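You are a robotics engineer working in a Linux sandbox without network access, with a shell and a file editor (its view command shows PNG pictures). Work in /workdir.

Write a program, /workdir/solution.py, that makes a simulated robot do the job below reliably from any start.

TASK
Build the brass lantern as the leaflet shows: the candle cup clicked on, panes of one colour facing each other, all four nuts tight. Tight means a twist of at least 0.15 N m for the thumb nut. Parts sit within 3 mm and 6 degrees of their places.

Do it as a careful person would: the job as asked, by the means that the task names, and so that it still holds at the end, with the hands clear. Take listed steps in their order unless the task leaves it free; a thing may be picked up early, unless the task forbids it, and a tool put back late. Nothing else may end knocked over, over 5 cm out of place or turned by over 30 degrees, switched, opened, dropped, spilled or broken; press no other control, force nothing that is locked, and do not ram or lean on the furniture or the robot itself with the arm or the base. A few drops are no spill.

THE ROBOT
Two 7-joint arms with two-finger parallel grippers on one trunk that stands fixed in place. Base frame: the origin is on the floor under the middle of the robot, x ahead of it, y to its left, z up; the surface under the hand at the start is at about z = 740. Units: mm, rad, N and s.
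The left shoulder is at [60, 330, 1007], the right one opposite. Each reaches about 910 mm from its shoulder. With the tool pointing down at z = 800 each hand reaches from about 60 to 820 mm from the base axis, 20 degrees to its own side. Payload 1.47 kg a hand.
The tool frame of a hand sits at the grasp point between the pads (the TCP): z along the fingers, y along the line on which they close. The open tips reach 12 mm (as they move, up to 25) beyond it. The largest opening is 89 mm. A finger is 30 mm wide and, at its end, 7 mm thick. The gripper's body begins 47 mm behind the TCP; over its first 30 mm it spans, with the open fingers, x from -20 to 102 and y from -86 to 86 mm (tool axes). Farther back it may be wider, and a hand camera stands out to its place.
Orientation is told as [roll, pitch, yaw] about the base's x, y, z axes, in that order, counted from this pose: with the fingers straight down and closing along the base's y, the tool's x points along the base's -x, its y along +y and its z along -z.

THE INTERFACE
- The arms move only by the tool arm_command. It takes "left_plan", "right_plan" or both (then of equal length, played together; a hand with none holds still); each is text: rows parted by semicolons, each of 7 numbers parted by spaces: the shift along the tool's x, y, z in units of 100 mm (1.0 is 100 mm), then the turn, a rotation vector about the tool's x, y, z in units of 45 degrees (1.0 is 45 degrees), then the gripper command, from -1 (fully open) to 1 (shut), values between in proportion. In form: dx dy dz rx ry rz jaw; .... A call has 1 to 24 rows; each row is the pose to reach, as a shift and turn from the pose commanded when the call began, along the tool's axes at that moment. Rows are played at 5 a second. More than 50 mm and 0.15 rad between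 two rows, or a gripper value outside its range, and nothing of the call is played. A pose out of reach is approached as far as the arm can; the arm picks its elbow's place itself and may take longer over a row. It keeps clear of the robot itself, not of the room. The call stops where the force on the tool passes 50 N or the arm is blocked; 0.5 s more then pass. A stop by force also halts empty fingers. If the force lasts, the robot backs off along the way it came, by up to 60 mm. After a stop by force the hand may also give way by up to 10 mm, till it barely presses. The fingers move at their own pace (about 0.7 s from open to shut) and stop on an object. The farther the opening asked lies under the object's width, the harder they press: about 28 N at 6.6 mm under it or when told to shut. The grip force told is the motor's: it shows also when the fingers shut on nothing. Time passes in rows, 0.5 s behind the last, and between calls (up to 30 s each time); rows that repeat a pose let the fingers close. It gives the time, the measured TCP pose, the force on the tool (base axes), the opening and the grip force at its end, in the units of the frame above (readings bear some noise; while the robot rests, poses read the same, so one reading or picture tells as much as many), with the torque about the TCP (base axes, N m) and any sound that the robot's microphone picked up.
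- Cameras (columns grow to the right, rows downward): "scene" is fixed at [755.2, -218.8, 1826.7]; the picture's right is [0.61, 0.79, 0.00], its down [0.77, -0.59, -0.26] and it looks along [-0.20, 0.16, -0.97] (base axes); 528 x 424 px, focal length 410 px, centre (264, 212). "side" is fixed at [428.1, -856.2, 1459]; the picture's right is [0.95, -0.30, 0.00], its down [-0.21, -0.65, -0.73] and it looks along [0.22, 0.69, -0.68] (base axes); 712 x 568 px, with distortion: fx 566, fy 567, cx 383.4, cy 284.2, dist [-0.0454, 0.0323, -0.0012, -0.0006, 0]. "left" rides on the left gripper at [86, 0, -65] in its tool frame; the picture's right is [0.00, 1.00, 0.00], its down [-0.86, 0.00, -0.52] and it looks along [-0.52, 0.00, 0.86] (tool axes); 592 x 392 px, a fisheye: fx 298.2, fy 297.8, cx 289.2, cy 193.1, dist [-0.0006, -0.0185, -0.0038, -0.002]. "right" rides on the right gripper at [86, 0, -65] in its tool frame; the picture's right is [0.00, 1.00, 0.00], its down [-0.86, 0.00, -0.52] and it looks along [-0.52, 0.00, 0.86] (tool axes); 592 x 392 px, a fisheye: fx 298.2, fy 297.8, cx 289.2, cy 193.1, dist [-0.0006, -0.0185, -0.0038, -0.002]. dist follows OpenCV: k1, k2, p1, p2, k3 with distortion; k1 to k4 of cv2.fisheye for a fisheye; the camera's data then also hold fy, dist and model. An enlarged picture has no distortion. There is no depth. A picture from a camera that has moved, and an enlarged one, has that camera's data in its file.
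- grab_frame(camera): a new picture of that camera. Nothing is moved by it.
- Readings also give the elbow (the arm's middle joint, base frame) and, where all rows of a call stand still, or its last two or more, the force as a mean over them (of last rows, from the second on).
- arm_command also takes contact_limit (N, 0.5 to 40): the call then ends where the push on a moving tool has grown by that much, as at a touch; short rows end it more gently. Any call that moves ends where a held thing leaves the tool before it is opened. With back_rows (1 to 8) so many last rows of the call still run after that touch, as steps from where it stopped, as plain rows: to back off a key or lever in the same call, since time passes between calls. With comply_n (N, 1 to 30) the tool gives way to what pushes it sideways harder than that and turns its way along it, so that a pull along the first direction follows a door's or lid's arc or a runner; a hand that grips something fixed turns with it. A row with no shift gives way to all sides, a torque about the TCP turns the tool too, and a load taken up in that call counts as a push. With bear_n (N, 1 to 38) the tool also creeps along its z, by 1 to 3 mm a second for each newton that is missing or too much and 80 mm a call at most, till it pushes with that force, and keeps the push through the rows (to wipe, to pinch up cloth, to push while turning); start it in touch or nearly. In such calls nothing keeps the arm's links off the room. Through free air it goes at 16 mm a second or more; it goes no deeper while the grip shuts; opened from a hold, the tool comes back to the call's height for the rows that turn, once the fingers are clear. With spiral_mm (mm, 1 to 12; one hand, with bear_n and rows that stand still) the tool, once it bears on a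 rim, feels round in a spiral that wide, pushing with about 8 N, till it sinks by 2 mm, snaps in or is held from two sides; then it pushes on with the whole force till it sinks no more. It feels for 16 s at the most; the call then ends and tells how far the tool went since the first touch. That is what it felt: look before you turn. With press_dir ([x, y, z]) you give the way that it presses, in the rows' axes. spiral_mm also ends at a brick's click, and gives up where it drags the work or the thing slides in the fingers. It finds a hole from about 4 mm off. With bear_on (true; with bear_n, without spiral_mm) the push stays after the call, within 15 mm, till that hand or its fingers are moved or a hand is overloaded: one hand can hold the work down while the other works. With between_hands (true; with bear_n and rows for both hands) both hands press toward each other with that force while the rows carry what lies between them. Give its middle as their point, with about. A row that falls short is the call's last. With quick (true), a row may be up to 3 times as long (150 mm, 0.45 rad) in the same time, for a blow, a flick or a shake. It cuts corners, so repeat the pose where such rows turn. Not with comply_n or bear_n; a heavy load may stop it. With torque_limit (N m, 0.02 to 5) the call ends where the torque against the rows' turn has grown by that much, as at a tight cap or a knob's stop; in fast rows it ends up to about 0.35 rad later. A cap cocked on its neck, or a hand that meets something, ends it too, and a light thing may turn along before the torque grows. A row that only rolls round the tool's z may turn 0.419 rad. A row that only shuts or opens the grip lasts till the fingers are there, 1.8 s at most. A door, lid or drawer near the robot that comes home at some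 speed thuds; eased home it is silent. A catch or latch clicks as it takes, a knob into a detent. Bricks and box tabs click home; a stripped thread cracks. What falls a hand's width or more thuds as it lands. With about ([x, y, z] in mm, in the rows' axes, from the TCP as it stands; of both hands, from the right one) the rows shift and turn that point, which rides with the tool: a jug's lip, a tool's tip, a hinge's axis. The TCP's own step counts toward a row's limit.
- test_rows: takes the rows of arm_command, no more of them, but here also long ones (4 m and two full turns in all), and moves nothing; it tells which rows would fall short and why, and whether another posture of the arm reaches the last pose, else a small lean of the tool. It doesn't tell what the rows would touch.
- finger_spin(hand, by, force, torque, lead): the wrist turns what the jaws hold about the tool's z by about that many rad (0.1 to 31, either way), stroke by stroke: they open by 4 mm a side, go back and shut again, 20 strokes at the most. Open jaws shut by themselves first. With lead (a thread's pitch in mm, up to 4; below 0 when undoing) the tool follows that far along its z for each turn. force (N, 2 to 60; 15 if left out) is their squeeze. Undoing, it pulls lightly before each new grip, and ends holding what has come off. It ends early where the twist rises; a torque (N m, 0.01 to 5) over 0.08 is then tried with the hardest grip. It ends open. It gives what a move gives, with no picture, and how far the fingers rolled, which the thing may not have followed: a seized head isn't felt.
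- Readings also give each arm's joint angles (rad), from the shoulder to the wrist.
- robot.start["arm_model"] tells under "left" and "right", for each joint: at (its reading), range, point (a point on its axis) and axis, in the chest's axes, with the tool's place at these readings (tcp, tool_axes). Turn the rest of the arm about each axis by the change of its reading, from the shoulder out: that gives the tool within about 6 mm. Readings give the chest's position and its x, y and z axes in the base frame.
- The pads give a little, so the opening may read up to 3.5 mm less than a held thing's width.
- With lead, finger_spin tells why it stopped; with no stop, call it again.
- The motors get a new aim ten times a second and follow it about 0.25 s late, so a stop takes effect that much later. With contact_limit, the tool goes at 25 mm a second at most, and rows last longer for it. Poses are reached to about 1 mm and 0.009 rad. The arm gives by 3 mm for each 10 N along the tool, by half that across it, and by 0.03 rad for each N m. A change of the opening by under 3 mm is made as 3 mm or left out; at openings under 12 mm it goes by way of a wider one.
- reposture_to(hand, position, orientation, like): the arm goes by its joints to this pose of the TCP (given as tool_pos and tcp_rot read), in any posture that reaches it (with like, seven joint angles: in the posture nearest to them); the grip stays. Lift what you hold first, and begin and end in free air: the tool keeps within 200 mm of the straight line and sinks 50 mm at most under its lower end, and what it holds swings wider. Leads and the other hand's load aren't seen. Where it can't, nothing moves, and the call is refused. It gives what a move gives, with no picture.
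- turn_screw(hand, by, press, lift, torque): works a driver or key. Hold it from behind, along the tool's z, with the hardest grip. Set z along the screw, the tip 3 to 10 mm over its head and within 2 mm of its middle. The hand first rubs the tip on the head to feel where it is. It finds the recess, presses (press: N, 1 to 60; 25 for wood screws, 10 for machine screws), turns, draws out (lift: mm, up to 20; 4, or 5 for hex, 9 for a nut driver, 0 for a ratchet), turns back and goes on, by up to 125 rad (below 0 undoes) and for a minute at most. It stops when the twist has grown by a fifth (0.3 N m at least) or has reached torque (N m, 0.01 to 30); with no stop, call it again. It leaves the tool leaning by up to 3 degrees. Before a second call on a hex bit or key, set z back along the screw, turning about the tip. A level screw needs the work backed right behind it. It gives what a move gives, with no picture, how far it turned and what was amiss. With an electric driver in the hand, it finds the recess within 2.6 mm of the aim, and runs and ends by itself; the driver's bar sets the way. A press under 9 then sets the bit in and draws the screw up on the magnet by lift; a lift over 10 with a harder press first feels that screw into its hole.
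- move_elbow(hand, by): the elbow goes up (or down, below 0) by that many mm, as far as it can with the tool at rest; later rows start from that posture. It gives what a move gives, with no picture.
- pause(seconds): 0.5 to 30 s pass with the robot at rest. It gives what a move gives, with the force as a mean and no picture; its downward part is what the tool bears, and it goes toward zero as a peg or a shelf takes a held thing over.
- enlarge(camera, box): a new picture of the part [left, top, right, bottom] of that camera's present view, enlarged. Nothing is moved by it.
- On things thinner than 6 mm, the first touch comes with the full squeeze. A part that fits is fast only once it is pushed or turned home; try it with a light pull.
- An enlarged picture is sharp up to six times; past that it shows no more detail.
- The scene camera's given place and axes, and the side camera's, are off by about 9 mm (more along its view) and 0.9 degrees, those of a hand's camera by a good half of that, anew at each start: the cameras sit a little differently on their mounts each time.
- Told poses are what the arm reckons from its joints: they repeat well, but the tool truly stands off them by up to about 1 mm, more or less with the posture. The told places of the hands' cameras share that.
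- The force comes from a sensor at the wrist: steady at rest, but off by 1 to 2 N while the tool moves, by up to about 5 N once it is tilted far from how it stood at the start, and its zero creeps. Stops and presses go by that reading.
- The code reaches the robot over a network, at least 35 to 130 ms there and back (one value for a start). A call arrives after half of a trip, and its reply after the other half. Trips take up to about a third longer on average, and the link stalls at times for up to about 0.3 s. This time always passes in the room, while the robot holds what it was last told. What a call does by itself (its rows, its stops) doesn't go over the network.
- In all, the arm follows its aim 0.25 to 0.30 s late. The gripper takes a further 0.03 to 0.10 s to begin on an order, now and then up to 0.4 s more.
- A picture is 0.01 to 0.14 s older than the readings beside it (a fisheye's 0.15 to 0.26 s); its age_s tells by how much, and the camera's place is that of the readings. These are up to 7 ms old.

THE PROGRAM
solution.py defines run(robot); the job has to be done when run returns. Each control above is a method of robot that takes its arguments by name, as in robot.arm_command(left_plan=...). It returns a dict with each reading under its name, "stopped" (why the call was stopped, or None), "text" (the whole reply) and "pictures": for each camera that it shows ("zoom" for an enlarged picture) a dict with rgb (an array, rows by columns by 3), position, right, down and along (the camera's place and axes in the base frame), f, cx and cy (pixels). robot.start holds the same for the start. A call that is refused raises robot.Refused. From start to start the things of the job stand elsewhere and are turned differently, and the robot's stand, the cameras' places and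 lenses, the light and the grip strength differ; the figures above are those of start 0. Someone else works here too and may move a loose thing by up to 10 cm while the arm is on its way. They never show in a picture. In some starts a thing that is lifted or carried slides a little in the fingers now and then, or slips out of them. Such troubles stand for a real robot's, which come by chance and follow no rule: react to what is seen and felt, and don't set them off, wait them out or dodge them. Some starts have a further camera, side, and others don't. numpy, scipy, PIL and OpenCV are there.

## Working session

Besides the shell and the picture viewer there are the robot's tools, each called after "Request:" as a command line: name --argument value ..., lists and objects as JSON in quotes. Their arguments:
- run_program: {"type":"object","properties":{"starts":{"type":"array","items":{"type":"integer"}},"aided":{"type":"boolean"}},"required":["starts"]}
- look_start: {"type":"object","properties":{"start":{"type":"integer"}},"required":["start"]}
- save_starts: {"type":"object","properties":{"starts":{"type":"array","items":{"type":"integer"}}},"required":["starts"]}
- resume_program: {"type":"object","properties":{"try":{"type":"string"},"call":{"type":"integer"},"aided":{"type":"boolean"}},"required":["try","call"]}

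Start 0 reads:
time: 0.0
left_tool_pos: [482.9, 112.2, 1044.0]
left_tcp_rot: [0.0, 0.0, 0.002]
left_force: [0.0, 0.0, 0.0]
left_torque: [0.0, 0.0, 0.0]
left_opening: 88.9
left_gripper_force: 0.0
left_joint angles: [0.356, -0.014, 0.119, 1.834, 0.002, 1.319, -2.667]
left_elbow: [103.1, 307.0, 1301.0]
right_tool_pos: [520.7, -321.8, 1027.3]
right_tcp_rot: [0.0, 0.0, 0.0]
right_force: [0.0, 0.0, 0.0]
right_torque: [0.0, 0.0, 0.0]
right_opening: 88.9
right_gripper_force: 0.0
right_joint angles: [-1.48, 0.6, 1.82, 1.899, -0.585, 1.436, -2.662]
right_elbow: [125.1, -479.0, 1256.0]
chest position: [0.0, 0.2, 1006.9]
chest axes: [[1.0, 0.0, 0.0], [0.0, 1.0, 0.0], [0.0, 0.0, 1.0]]
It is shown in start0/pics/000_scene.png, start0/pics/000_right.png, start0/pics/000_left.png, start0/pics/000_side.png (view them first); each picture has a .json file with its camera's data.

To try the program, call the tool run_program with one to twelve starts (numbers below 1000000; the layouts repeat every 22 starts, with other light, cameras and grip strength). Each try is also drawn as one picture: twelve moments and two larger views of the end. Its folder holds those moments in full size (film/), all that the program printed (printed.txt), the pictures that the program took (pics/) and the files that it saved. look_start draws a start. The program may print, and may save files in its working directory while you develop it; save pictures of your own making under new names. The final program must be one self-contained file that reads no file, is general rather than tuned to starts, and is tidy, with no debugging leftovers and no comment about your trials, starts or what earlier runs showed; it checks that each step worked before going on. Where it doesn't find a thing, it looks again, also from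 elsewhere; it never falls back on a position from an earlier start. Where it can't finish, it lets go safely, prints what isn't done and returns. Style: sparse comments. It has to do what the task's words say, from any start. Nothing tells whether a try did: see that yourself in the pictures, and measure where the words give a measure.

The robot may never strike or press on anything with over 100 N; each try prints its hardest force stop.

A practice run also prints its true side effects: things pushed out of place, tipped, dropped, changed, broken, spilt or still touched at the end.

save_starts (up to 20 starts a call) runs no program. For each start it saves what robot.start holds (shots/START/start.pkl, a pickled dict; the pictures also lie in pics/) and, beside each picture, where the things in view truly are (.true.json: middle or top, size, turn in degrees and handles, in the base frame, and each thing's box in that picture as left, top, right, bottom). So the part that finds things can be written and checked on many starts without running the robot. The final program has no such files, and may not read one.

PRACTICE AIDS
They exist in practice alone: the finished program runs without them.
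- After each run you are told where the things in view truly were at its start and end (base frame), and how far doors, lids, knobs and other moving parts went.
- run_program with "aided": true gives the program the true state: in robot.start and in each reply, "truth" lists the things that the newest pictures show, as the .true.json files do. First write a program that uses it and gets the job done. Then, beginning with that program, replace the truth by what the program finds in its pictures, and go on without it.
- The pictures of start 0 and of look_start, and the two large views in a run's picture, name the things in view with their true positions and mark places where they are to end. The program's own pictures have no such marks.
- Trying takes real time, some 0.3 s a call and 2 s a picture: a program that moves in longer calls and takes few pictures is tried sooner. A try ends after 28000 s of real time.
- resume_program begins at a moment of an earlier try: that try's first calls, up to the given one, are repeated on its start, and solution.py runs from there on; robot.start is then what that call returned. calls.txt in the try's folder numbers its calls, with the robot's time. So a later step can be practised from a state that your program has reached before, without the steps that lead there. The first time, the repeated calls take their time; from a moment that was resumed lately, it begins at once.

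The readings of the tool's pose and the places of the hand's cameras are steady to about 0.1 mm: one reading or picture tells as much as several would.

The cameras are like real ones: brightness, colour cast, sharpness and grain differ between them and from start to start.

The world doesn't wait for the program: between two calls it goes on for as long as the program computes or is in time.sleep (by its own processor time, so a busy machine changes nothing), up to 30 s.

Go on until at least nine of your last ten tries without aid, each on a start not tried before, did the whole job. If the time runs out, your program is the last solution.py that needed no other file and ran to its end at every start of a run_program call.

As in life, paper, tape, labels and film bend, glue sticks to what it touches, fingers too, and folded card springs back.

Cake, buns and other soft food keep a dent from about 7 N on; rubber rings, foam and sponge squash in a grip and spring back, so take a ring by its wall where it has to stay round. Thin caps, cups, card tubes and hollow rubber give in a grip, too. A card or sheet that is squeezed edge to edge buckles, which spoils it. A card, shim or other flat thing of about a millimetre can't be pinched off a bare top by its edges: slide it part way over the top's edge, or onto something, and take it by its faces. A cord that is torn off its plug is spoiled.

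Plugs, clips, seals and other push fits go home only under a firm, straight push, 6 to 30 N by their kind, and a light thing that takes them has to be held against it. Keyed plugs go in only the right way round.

```bash
cd /workdir; ls -laR . | head -50; nproc; free -g; python3 -V; python3 -c "import cv2, scipy, numpy; print(cv2.__version__, scipy.__version__, numpy.__version__)"
```

```text
.:
total 16
drwxr-xr-x  4 agent agent 4096 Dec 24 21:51 .
drwxr-xr-x 22 root  root  4096 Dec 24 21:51 ..
drwxr-xr-x  2 agent agent 4096 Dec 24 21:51 pics
drwxr-xr-x  3 agent agent 4096 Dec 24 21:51 start0

./pics:
total 8
drwxr-xr-x 2 agent agent 4096 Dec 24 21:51 .
drwxr-xr-x 4 agent agent 4096 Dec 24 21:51 ..

./start0:
total 12
drwxr-xr-x 3 agent agent 4096 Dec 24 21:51 .
drwxr-xr-x 4 agent agent 4096 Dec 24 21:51 ..
drwxr-xr-x 2 agent agent 4096 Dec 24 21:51 pics

./start0/pics:
total 1620
drwxr-xr-x 2 agent agent   4096 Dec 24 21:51 .
drwxr-xr-x 3 agent agent   4096 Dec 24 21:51 ..
-rw-r--r-- 1 agent agent    271 Jan  1  1970 000_left.json
-rw-r--r-- 1 agent agent 381885 Jan  1  1970 000_left.png
-rw-r--r-- 1 agent agent    274 Jan  1  1970 000_right.json
-rw-r--r-- 1 agent agent 352962 Jan  1  1970 000_right.png
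-rw-r--r-- 1 agent agent    195 Jan  1  1970 000_scene.json
-rw-r--r-- 1 agent agent 351516 Jan  1  1970 000_scene.png
-rw-r--r-- 1 agent agent    275 Jan  1  1970 000_side.json
-rw-r--r-- 1 agent agent 539013 Jan  1  1970 000_side.png
2
               total        used        free      shared  buff/cache   available
Mem:               3           0           3           0           0           3
Swap:              0           0           0
Python 3.13.15
4.12.0 1.16.1 2.3.5
```

View /workdir/start0/pics/000_scene.png

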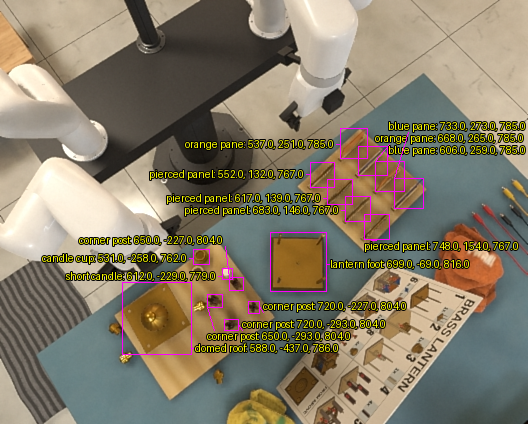

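View /workdir/start0/pics/000_right.png

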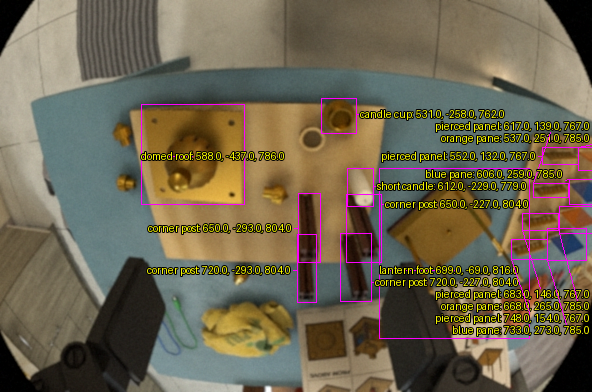

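View /workdir/start0/pics/000_left.png

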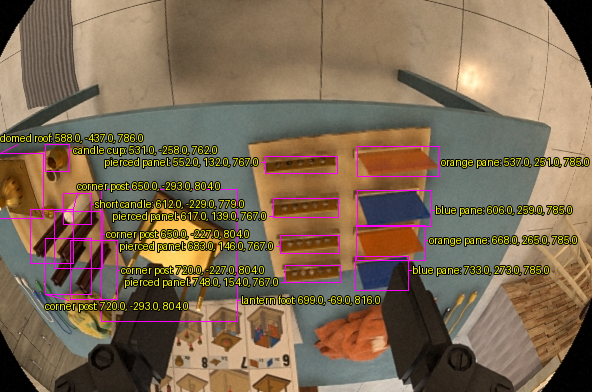

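View /workdir/start0/pics/000_side.png

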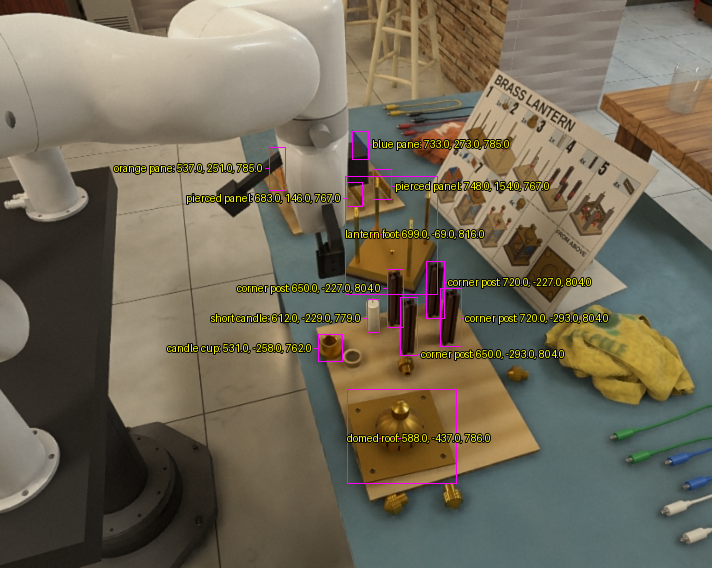

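Request:
save_starts --starts '[0,1,2,3,4,5,6,7,8,9,10,11,12,13,14,15,16,17,18,19]'

```text
shots/0: start.pkl, pics/000_scene.true.json, pics/000_right.true.json, pics/000_left.true.json, pics/000_side.true.json
shots/1: start.pkl, pics/000_scene.true.json, pics/000_right.true.json, pics/000_left.true.json, pics/000_side.true.json
shots/2: start.pkl, pics/000_scene.true.json, pics/000_right.true.json, pics/000_left.true.json, pics/000_side.true.json
shots/3: start.pkl, pics/000_scene.true.json, pics/000_right.true.json, pics/000_left.true.json, pics/000_side.true.json
shots/4: start.pkl, pics/000_scene.true.json, pics/000_right.true.json, pics/000_left.true.json, pics/000_side.true.json
shots/5: start.pkl, pics/000_scene.true.json, pics/000_right.true.json, pics/000_left.true.json, pics/000_side.true.json
shots/6: start.pkl, pics/000_scene.true.json, pics/000_right.true.json, pics/000_left.true.json, pics/000_side.true.json
shots/7: start.pkl, pics/000_scene.true.json, pics/000_right.true.json, pics/000_left.true.json, pics/000_side.true.json
shots/8: start.pkl, pics/000_scene.true.json, pics/000_right.true.json, pics/000_left.true.json, pics/000_side.true.json
shots/9: start.pkl, pics/000_scene.true.json, pics/000_right.true.json, pics/000_left.true.json, pics/000_side.true.json
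shots/10: start.pkl, pics/000_scene.true.json, pics/000_right.true.json, pics/000_left.true.json, pics/000_side.true.json
shots/11: start.pkl, pics/000_scene.true.json, pics/000_right.true.json, pics/000_left.true.json, pics/000_side.true.json
shots/12: start.pkl, pics/000_scene.true.json, pics/000_right.true.json, pics/000_left.true.json, pics/000_side.true.json
shots/13: start.pkl, pics/000_scene.true.json, pics/000_right.true.json, pics/000_left.true.json, pics/000_side.true.json
shots/14: start.pkl, pics/000_scene.true.json, pics/000_right.true.json, pics/000_left.true.json, pics/000_side.true.json
shots/15: start.pkl, pics/000_scene.true.json, pics/000_right.true.json, pics/000_left.true.json, pics/000_side.true.json
shots/16: start.pkl, pics/000_scene.true.json, pics/000_right.true.json, pics/000_left.true.json, pics/000_side.true.json
shots/17: start.pkl, pics/000_scene.true.json, pics/000_right.true.json, pics/000_left.true.json, pics/000_side.true.json
shots/18: start.pkl, pics/000_scene.true.json, pics/000_right.true.json, pics/000_left.true.json, pics/000_side.true.json
shots/19: start.pkl, pics/000_scene.true.json, pics/000_right.true.json, pics/000_left.true.json, pics/000_side.true.json
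```

```bash
cd /workdir; cat start0/pics/*.json; ls -R shots | head -40; ls pics | head; pip list 2>/dev/null
```

```text
{"position": [396.7, 111.9, 1108.8], "right": [-0.0005, 1.0, -0.0003], "down": [0.8552, 0.0006, 0.5183], "along": [0.5183, 0.0001, -0.8552], "f": 298.2, "cx": 289.2, "cy": 193.1, "fy": 297.8, "dist": [-0.0006, -0.0185, -0.0038, -0.002], "model": "fisheye", "age_s": 0.16}{"position": [434.2, -322.1, 1092.2], "right": [0.0009, 1.0, -0.0008], "down": [0.8554, -0.0004, 0.5181], "along": [0.5181, -0.0011, -0.8554], "f": 298.2, "cx": 289.2, "cy": 193.1, "fy": 297.8, "dist": [-0.0006, -0.0185, -0.0038, -0.002], "model": "fisheye", "age_s": 0.224}{"position": [755.2, -218.8, 1826.7], "right": [0.6091, 0.7931, 0.0], "down": [0.7661, -0.5885, -0.2584], "along": [-0.2049, 0.1574, -0.966], "f": 409.5, "cx": 264.0, "cy": 212.0, "age_s": 0.036}{"position": [428.1, -856.2, 1459.0], "right": [0.9526, -0.3042, 0.0], "down": [-0.208, -0.6515, -0.7296], "along": [0.2219, 0.695, -0.6839], "f": 566.0, "cx": 383.4, "cy": 284.2, "fy": 567.0, "dist": [-0.0454, 0.0323, -0.0012, -0.0006, 0], "model": "radial", "age_s": 0.049}shots:
0
1
10
11
12
13
14
15
16
17
18
19
2
3
4
5
6
7
8
9

shots/0:
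pics
start.pkl

shots/0/pics:
000_left.json
000_left.png
000_left.true.json
000_right.json
000_right.png
000_right.true.json
000_scene.json
000_scene.png
000_scene.true.json
000_side.json
000_side.png
000_side.true.json
```

```bash
cd /workdir; cat shots/0/pics/000_right.true.json; echo; cat shots/0/pics/000_scene.true.json; python3 -c "
import pickle
d=pickle.load(open('shots/0/start.pkl','rb'))
for k,v in d.items():
    if k!='pictures': print(k,repr(v))
for k,v in d['pictures'].items(): print(k,{a:(b if a!='rgb' else b.shape) for a,b in v.items()})
"
```

```text
{"time_s": 0.0, "things": [{"name": "lantern foot", "centre": [699.0, -69.0, 816.0], "size": [140.0, 140.0, 152.0], "yaw": 142.0, "tilt": 0, "foot_top_z": [740.0, 892.0], "box": [379, 168, 529, 338]}, {"name": "short candle", "centre": [612.0, -229.0, 779.0], "size": [21.0, 21.0, 60.0], "yaw": 161.0, "tilt": 0, "foot_top_z": [749.0, 809.0], "box": [347, 168, 373, 206]}, {"name": "corner post", "centre": [720.0, -293.0, 804.0], "size": [18.0, 18.0, 110.0], "yaw": -90.0, "tilt": 0, "foot_top_z": [749.0, 859.0], "box": [297, 234, 316, 302]}, {"name": "pierced panel", "centre": [552.0, 132.0, 767.0], "size": [88.0, 3.0, 36.0], "yaw": -84.0, "tilt": 0, "foot_top_z": [749.0, 785.0], "box": [542, 147, 578, 164]}, {"name": "orange pane", "centre": [537.0, 251.0, 785.0], "size": [88.0, 3.0, 72.0], "yaw": -84.0, "tilt": 3, "foot_top_z": [749.0, 822.0], "box": [578, 147, 612, 170]}, {"name": "corner post", "centre": [720.0, -227.0, 804.0], "size": [18.0, 18.0, 110.0], "yaw": -90.0, "tilt": 0, "foot_top_z": [749.0, 859.0], "box": [340, 233, 371, 301]}, {"name": "pierced panel", "centre": [617.0, 139.0, 767.0], "size": [88.0, 3.0, 36.0], "yaw": -84.0, "tilt": 0, "foot_top_z": [749.0, 785.0], "box": [533, 183, 568, 197]},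 {"name": "blue pane", "centre": [606.0, 259.0, 785.0], "size": [88.0, 3.0, 72.0], "yaw": -84.0, "tilt": 3, "foot_top_z": [749.0, 822.0], "box": [569, 179, 604, 204]}, {"name": "corner post", "centre": [650.0, -227.0, 804.0], "size": [18.0, 18.0, 110.0], "yaw": -90.0, "tilt": 0, "foot_top_z": [749.0, 859.0], "box": [346, 194, 381, 262]}, {"name": "pierced panel", "centre": [683.0, 146.0, 767.0], "size": [88.0, 3.0, 36.0], "yaw": -84.0, "tilt": 0, "foot_top_z": [749.0, 785.0], "box": [522, 213, 558, 230]}, {"name": "orange pane", "centre": [668.0, 265.0, 785.0], "size": [88.0, 3.0, 72.0], "yaw": -84.0, "tilt": 3, "foot_top_z": [749.0, 822.0], "box": [559, 206, 596, 233]}, {"name": "corner post", "centre": [650.0, -293.0, 804.0], "size": [18.0, 18.0, 110.0], "yaw": -90.0, "tilt": 0, "foot_top_z": [749.0, 859.0], "box": [298, 193, 320, 262]}, {"name": "pierced panel", "centre": [748.0, 154.0, 767.0], "size": [88.0, 3.0, 36.0], "yaw": -84.0, "tilt": 0, "foot_top_z": [749.0, 785.0], "box": [511, 239, 547, 259]}, {"name": "blue pane", "centre": [733.0, 273.0, 785.0], "size": [88.0, 3.0, 72.0], "yaw": -84.0, "tilt": 3, "foot_top_z": [749.0, 822.0], "box": [547, 228, 586, 260]}, {"name": "domed roof", "centre": [588.0, -437.0, 786.0], "size": [128.0, 128.0, 74.0], "yaw": 176.0, "tilt": 0, "foot_top_z": [749.0, 823.0], "box": [141, 104, 244, 204]}, {"name": "candle cup", "centre": [531.0, -258.0, 762.0], "size": [38.0, 38.0, 27.0], "yaw": -16.0, "tilt": 0, "foot_top_z": [749.0, 776.0], "box": [321, 98, 356, 133]}]}
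{"time_s": 0.0, "things": [{"name": "lantern foot", "centre": [699.0, -69.0, 816.0], "size": [140.0, 140.0, 152.0], "yaw": 142.0, "tilt": 0, "foot_top_z": [740.0, 892.0], "box": [270, 232, 326, 291]}, {"name": "short candle", "centre": [612.0, -229.0, 779.0], "size": [21.0, 21.0, 60.0], "yaw": 161.0, "tilt": 0, "foot_top_z": [749.0, 809.0], "box": [222, 268, 232, 279]}, {"name": "corner post", "centre": [720.0, -293.0, 804.0], "size": [18.0, 18.0, 110.0], "yaw": -90.0, "tilt": 0, "foot_top_z": [749.0, 859.0], "box": [224, 319, 238, 330]}, {"name": "pierced panel", "centre": [552.0, 132.0, 767.0], "size": [88.0, 3.0, 36.0], "yaw": -84.0, "tilt": 0, "foot_top_z": [749.0, 785.0], "box": [310, 162, 334, 187]}, {"name": "orange pane", "centre": [537.0, 251.0, 785.0], "size": [88.0, 3.0, 72.0], "yaw": -84.0, "tilt": 3, "foot_top_z": [749.0, 822.0], "box": [340, 128, 367, 158]}, {"name": "corner post", "centre": [720.0, -227.0, 804.0], "size": [18.0, 18.0, 110.0], "yaw": -90.0, "tilt": 0, "foot_top_z": [749.0, 859.0], "box": [248, 301, 259, 313]}, {"name": "pierced panel", "centre": [617.0, 139.0, 767.0], "size": [88.0, 3.0, 36.0], "yaw": -84.0, "tilt": 0, "foot_top_z": [749.0, 785.0], "box": [327, 179, 352, 204]}, {"name": "blue pane", "centre": [606.0, 259.0, 785.0], "size": [88.0, 3.0, 72.0], "yaw": -84.0, "tilt": 3, "foot_top_z": [749.0, 822.0], "box": [358, 146, 387, 175]}, {"name": "corner post", "centre": [650.0, -227.0, 804.0], "size": [18.0, 18.0, 110.0], "yaw": -90.0, "tilt": 0, "foot_top_z": [749.0, 859.0], "box": [229, 277, 243, 290]}, {"name": "pierced panel", "centre": [683.0, 146.0, 767.0], "size": [88.0, 3.0, 36.0], "yaw": -84.0, "tilt": 0, "foot_top_z": [749.0, 785.0], "box": [345, 196, 370, 221]}, {"name": "orange pane", "centre": [668.0, 265.0, 785.0], "size":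 [88.0, 3.0, 72.0], "yaw": -84.0, "tilt": 3, "foot_top_z": [749.0, 822.0], "box": [375, 161, 404, 191]}, {"name": "corner post", "centre": [650.0, -293.0, 804.0], "size": [18.0, 18.0, 110.0], "yaw": -90.0, "tilt": 0, "foot_top_z": [749.0, 859.0], "box": [207, 294, 222, 307]}, {"name": "pierced panel", "centre": [748.0, 154.0, 767.0], "size": [88.0, 3.0, 36.0], "yaw": -84.0, "tilt": 0, "foot_top_z": [749.0, 785.0], "box": [364, 214, 389, 239]}, {"name": "blue pane", "centre": [733.0, 273.0, 785.0], "size": [88.0, 3.0, 72.0], "yaw": -84.0, "tilt": 3, "foot_top_z": [749.0, 822.0], "box": [394, 178, 423, 208]}, {"name": "domed roof", "centre": [588.0, -437.0, 786.0], "size": [128.0, 128.0, 74.0], "yaw": 176.0, "tilt": 0, "foot_top_z": [749.0, 823.0], "box": [122, 282, 191, 354]}, {"name": "candle cup", "centre": [531.0, -258.0, 762.0], "size": [38.0, 38.0, 27.0], "yaw": -16.0, "tilt": 0, "foot_top_z": [749.0, 776.0], "box": [193, 249, 209, 264]}]}stopped None
text 'time: 0.0\nleft_tool_pos: [482.9, 112.2, 1044.0]\nleft_tcp_rot: [0.0, 0.0, 0.002]\nleft_force: [0.0, 0.0, 0.0]\nleft_torque: [0.0, 0.0, 0.0]\nleft_opening: 88.9\nleft_gripper_force: 0.0\nleft_joint angles: [0.356, -0.014, 0.119, 1.834, 0.002, 1.319, -2.667]\nleft_elbow: [103.1, 307.0, 1301.0]\nright_tool_pos: [520.7, -321.8, 1027.3]\nright_tcp_rot: [0.0, 0.0, 0.0]\nright_force: [0.0, 0.0, 0.0]\nright_torque: [0.0, 0.0, 0.0]\nright_opening: 88.9\nright_gripper_force: 0.0\nright_joint angles: [-1.48, 0.6, 1.82, 1.899, -0.585, 1.436, -2.662]\nright_elbow: [125.1, -479.0, 1256.0]\nchest position: [0.0, 0.2, 1006.9]\nchest axes: [[1.0, 0.0, 0.0], [0.0, 1.0, 0.0], [0.0, 0.0, 1.0]]'
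time 0.0
left_tool_pos [482.9, 112.2, 1044.0]
left_tcp_rot [0.0, 0.0, 0.002]
left_force [0.0, 0.0, 0.0]
left_torque [0.0, 0.0, 0.0]
left_opening 88.9
left_gripper_force 0.0
left_joint angles [0.356, -0.014, 0.119, 1.834, 0.002, 1.319, -2.667]
left_elbow [103.1, 307.0, 1301.0]
right_tool_pos [520.7, -321.8, 1027.3]
right_tcp_rot [0.0, 0.0, 0.0]
right_force [0.0, 0.0, 0.0]
right_torque [0.0, 0.0, 0.0]
right_opening 88.9
right_gripper_force 0.0
right_joint angles [-1.48, 0.6, 1.82, 1.899, -0.585, 1.436, -2.662]
right_elbow [125.1, -479.0, 1256.0]
chest position [0.0, 0.2, 1006.9]
chest axes [[1.0, 0.0, 0.0], [0.0, 1.0, 0.0], [0.0, 0.0, 1.0]]
arm_model {'left': {'at': [0.35535, -0.01326, 0.11938, 1.83452, 0.00122, 1.32017, -2.66616], 'range': [[-3.05433, 3.05433], [-2.02458, 2.05949], [-3.05433, 3.05433], [-0.05236, 3.15905], [-3.05433, 3.05433], [-1.65806, 3.10669], [-3.05433, 3.05433]], 'point': [[60.0, 330.0, 0.0], [60.0, 330.0, 0.0], [56.4, 331.3, 293.0], [103.1, 307.3, 293.7], [415.3, 146.9, 283.8], [415.3, 146.9, 283.8], [482.9, 112.2, 186.8]], 'axis': [[0.0, 0.0, -1.0], [0.348, 0.9375, 0.0], [0.0124, -0.0046, -0.9999], [0.4571, 0.8894, 0.0016], [-0.8618, 0.4425, 0.2481], [0.4569, 0.8895, 0.0004], [-0.0002, -0.0003, 1.0]], 'slides': [False, False, False, False, False, False, False], 'tcp': [482.9, 112.2, 37.0], 'tool_axes': [[-1.0, -0.001, -0.0002], [-0.001, 1.0, 0.0003], [0.0002, 0.0003, -1.0]]}, 'right': {'at': [-1.47986, 0.5997, 1.8202, 1.89962, -0.58486, 1.43571, -2.66215], 'range': [[-3.05433, 3.05433], [-2.02458, 2.05949], [-3.05433, 3.05433], [-0.05236, 3.15905], [-3.05433, 3.05433], [-1.65806, 3.10669], [-3.05433, 3.05433]], 'point': [[60.0, -330.0, 0.0], [60.0, -330.0, 0.0], [75.0, -494.7, 241.9], [124.7, -479.4, 249.2], [453.3, -356.9, 267.1], [453.3, -356.9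, 267.1], [520.7, -321.8, 170.1]], 'axis': [[0.0, 0.0, 1.0], [0.9959, 0.0908, 0.0], [0.0512, -0.562, 0.8256], [-0.3185, 0.7743, 0.5469], [0.8793, 0.4568, -0.1347], [-0.4611, 0.8874, -0.0002], [0.0, -0.0002, -1.0]], 'slides': [False, False, False, False, False, False, False], 'tcp': [520.8, -321.9, 20.3], 'tool_axes': [[-1.0, 0.0003, 0.0], [0.0003, 1.0, -0.0002], [0.0, -0.0002, -1.0]]}}
scene {'position': array([ 755.2, -218.8, 1826.7]), 'right': array([0.6091, 0.7931, 0.    ]), 'down': array([ 0.7661, -0.5885, -0.2584]), 'along': array([-0.2049,  0.1574, -0.966 ]), 'f': 409.5, 'cx': 264.0, 'cy': 212.0, 'age_s': 0.036, 'rgb': (424, 528, 3)}
right {'position': array([ 434.2, -322.1, 1092.2]), 'right': array([ 9.e-04,  1.e+00, -8.e-04]), 'down': array([ 8.554e-01, -4.000e-04,  5.181e-01]), 'along': array([ 0.5181, -0.0011, -0.8554]), 'f': 298.2, 'cx': 289.2, 'cy': 193.1, 'fy': 297.8, 'dist': array([-0.0006, -0.0185, -0.0038, -0.002 ]), 'model': 'fisheye', 'age_s': 0.224, 'rgb': (392, 592, 3)}
left {'position': array([ 396.7,  111.9, 1108.8]), 'right': array([-5.e-04,  1.e+00, -3.e-04]), 'down': array([8.552e-01, 6.000e-04, 5.183e-01]), 'along': array([ 5.183e-01,  1.000e-04, -8.552e-01]), 'f': 298.2, 'cx': 289.2, 'cy': 193.1, 'fy': 297.8, 'dist': array([-0.0006, -0.0185, -0.0038, -0.002 ]), 'model': 'fisheye', 'age_s': 0.16, 'rgb': (392, 592, 3)}
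side {'position': array([ 428.1, -856.2, 1459. ]), 'right': array([ 0.9526, -0.3042,  0.    ]), 'down': array([-0.208 , -0.6515, -0.7296]), 'along': array([ 0.2219,  0.695 , -0.6839]), 'f': 566.0, 'cx': 383.4, 'cy': 284.2, 'fy': 567.0, 'dist': array([-0.0454,  0.0323, -0.0012, -0.0006,  0.    ]), 'model': 'radial', 'age_s': 0.049, 'rgb': (568, 712, 3)}
```

```bash
cd /workdir; mkdir -p v; python3 -c "
import cv2,numpy as np
for c in ['scene','side','right','left']:
  ims=[cv2.imread(f'shots/{i}/pics/000_{c}.png') for i in range(20)]
  print([i.shape for i in ims])
ims=[cv2.resize(cv2.imread(f'shots/{i}/pics/000_scene.png'),(528,424)) for i in range(20)]
cv2.imwrite('v/a.png',np.vstack([np.hstack(ims[r*3:r*3+3]) for r in range(3)]))
cv2.imwrite('v/b.png',np.vstack([np.hstack(ims[9+r*3:9+r*3+3]) for r in range(3)]))
"; which gcc g++ cc; python3 -c "import matplotlib"; python3 -c "import torch"; python3 -c "import numba"; python3 -c "import sklearn"
```

```text
[(424, 528, 3), (424, 528, 3), (424, 528, 3), (424, 528, 3), (424, 528, 3), (424, 528, 3), (424, 528, 3), (424, 528, 3), (424, 528, 3), (424, 528, 3), (424, 528, 3), (424, 528, 3), (424, 528, 3), (424, 528, 3), (424, 528, 3), (424, 528, 3), (424, 528, 3), (424, 528, 3), (424, 528, 3), (424, 528, 3)]
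[(568, 712, 3), (568, 712, 3), (568, 712, 3), (568, 712, 3), (568, 712, 3), (568, 712, 3), (568, 712, 3), (568, 712, 3), (568, 712, 3), (568, 712, 3), (568, 712, 3), (568, 712, 3), (568, 712, 3), (568, 712, 3), (568, 712, 3), (568, 712, 3), (568, 712, 3), (568, 712, 3), (568, 712, 3), (568, 712, 3)]
[(392, 592, 3), (392, 592, 3), (392, 592, 3), (392, 592, 3), (392, 592, 3), (392, 592, 3), (392, 592, 3), (392, 592, 3), (392, 592, 3), (392, 592, 3), (392, 592, 3), (392, 592, 3), (392, 592, 3), (392, 592, 3), (392, 592, 3), (392, 592, 3), (392, 592, 3), (392, 592, 3), (392, 592, 3), (392, 592, 3)]
[(392, 592, 3), (392, 592, 3), (392, 592, 3), (392, 592, 3), (392, 592, 3), (392, 592, 3), (392, 592, 3), (392, 592, 3), (392, 592, 3), (392, 592, 3), (392, 592, 3), (392, 592, 3), (392, 592, 3), (392, 592, 3), (392, 592, 3), (392, 592, 3), (392, 592, 3), (392, 592, 3), (392, 592, 3), (392, 592, 3)]which: no gcc in (/usr/local/sbin:/usr/local/bin:/usr/sbin:/usr/bin:/sbin:/bin)
which: no g++ in (/usr/local/sbin:/usr/local/bin:/usr/sbin:/usr/bin:/sbin:/bin)
which: no cc in (/usr/local/sbin:/usr/local/bin:/usr/sbin:/usr/bin:/sbin:/bin)
Traceback (most recent call last):
  File "<string>", line 1, in <module>
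    import matplotlib
ModuleNotFoundError: No module named 'matplotlib'
Traceback (most recent call last):
  File "<string>", line 1, in <module>
    import torch
ModuleNotFoundError: No module named 'torch'
Traceback (most recent call last):
  File "<string>", line 1, in <module>
    import numba
ModuleNotFoundError: No module named 'numba'
Traceback (most recent call last):
  File "<string>", line 1, in <module>
    import sklearn
ModuleNotFoundError: No module named 'sklearn'
```

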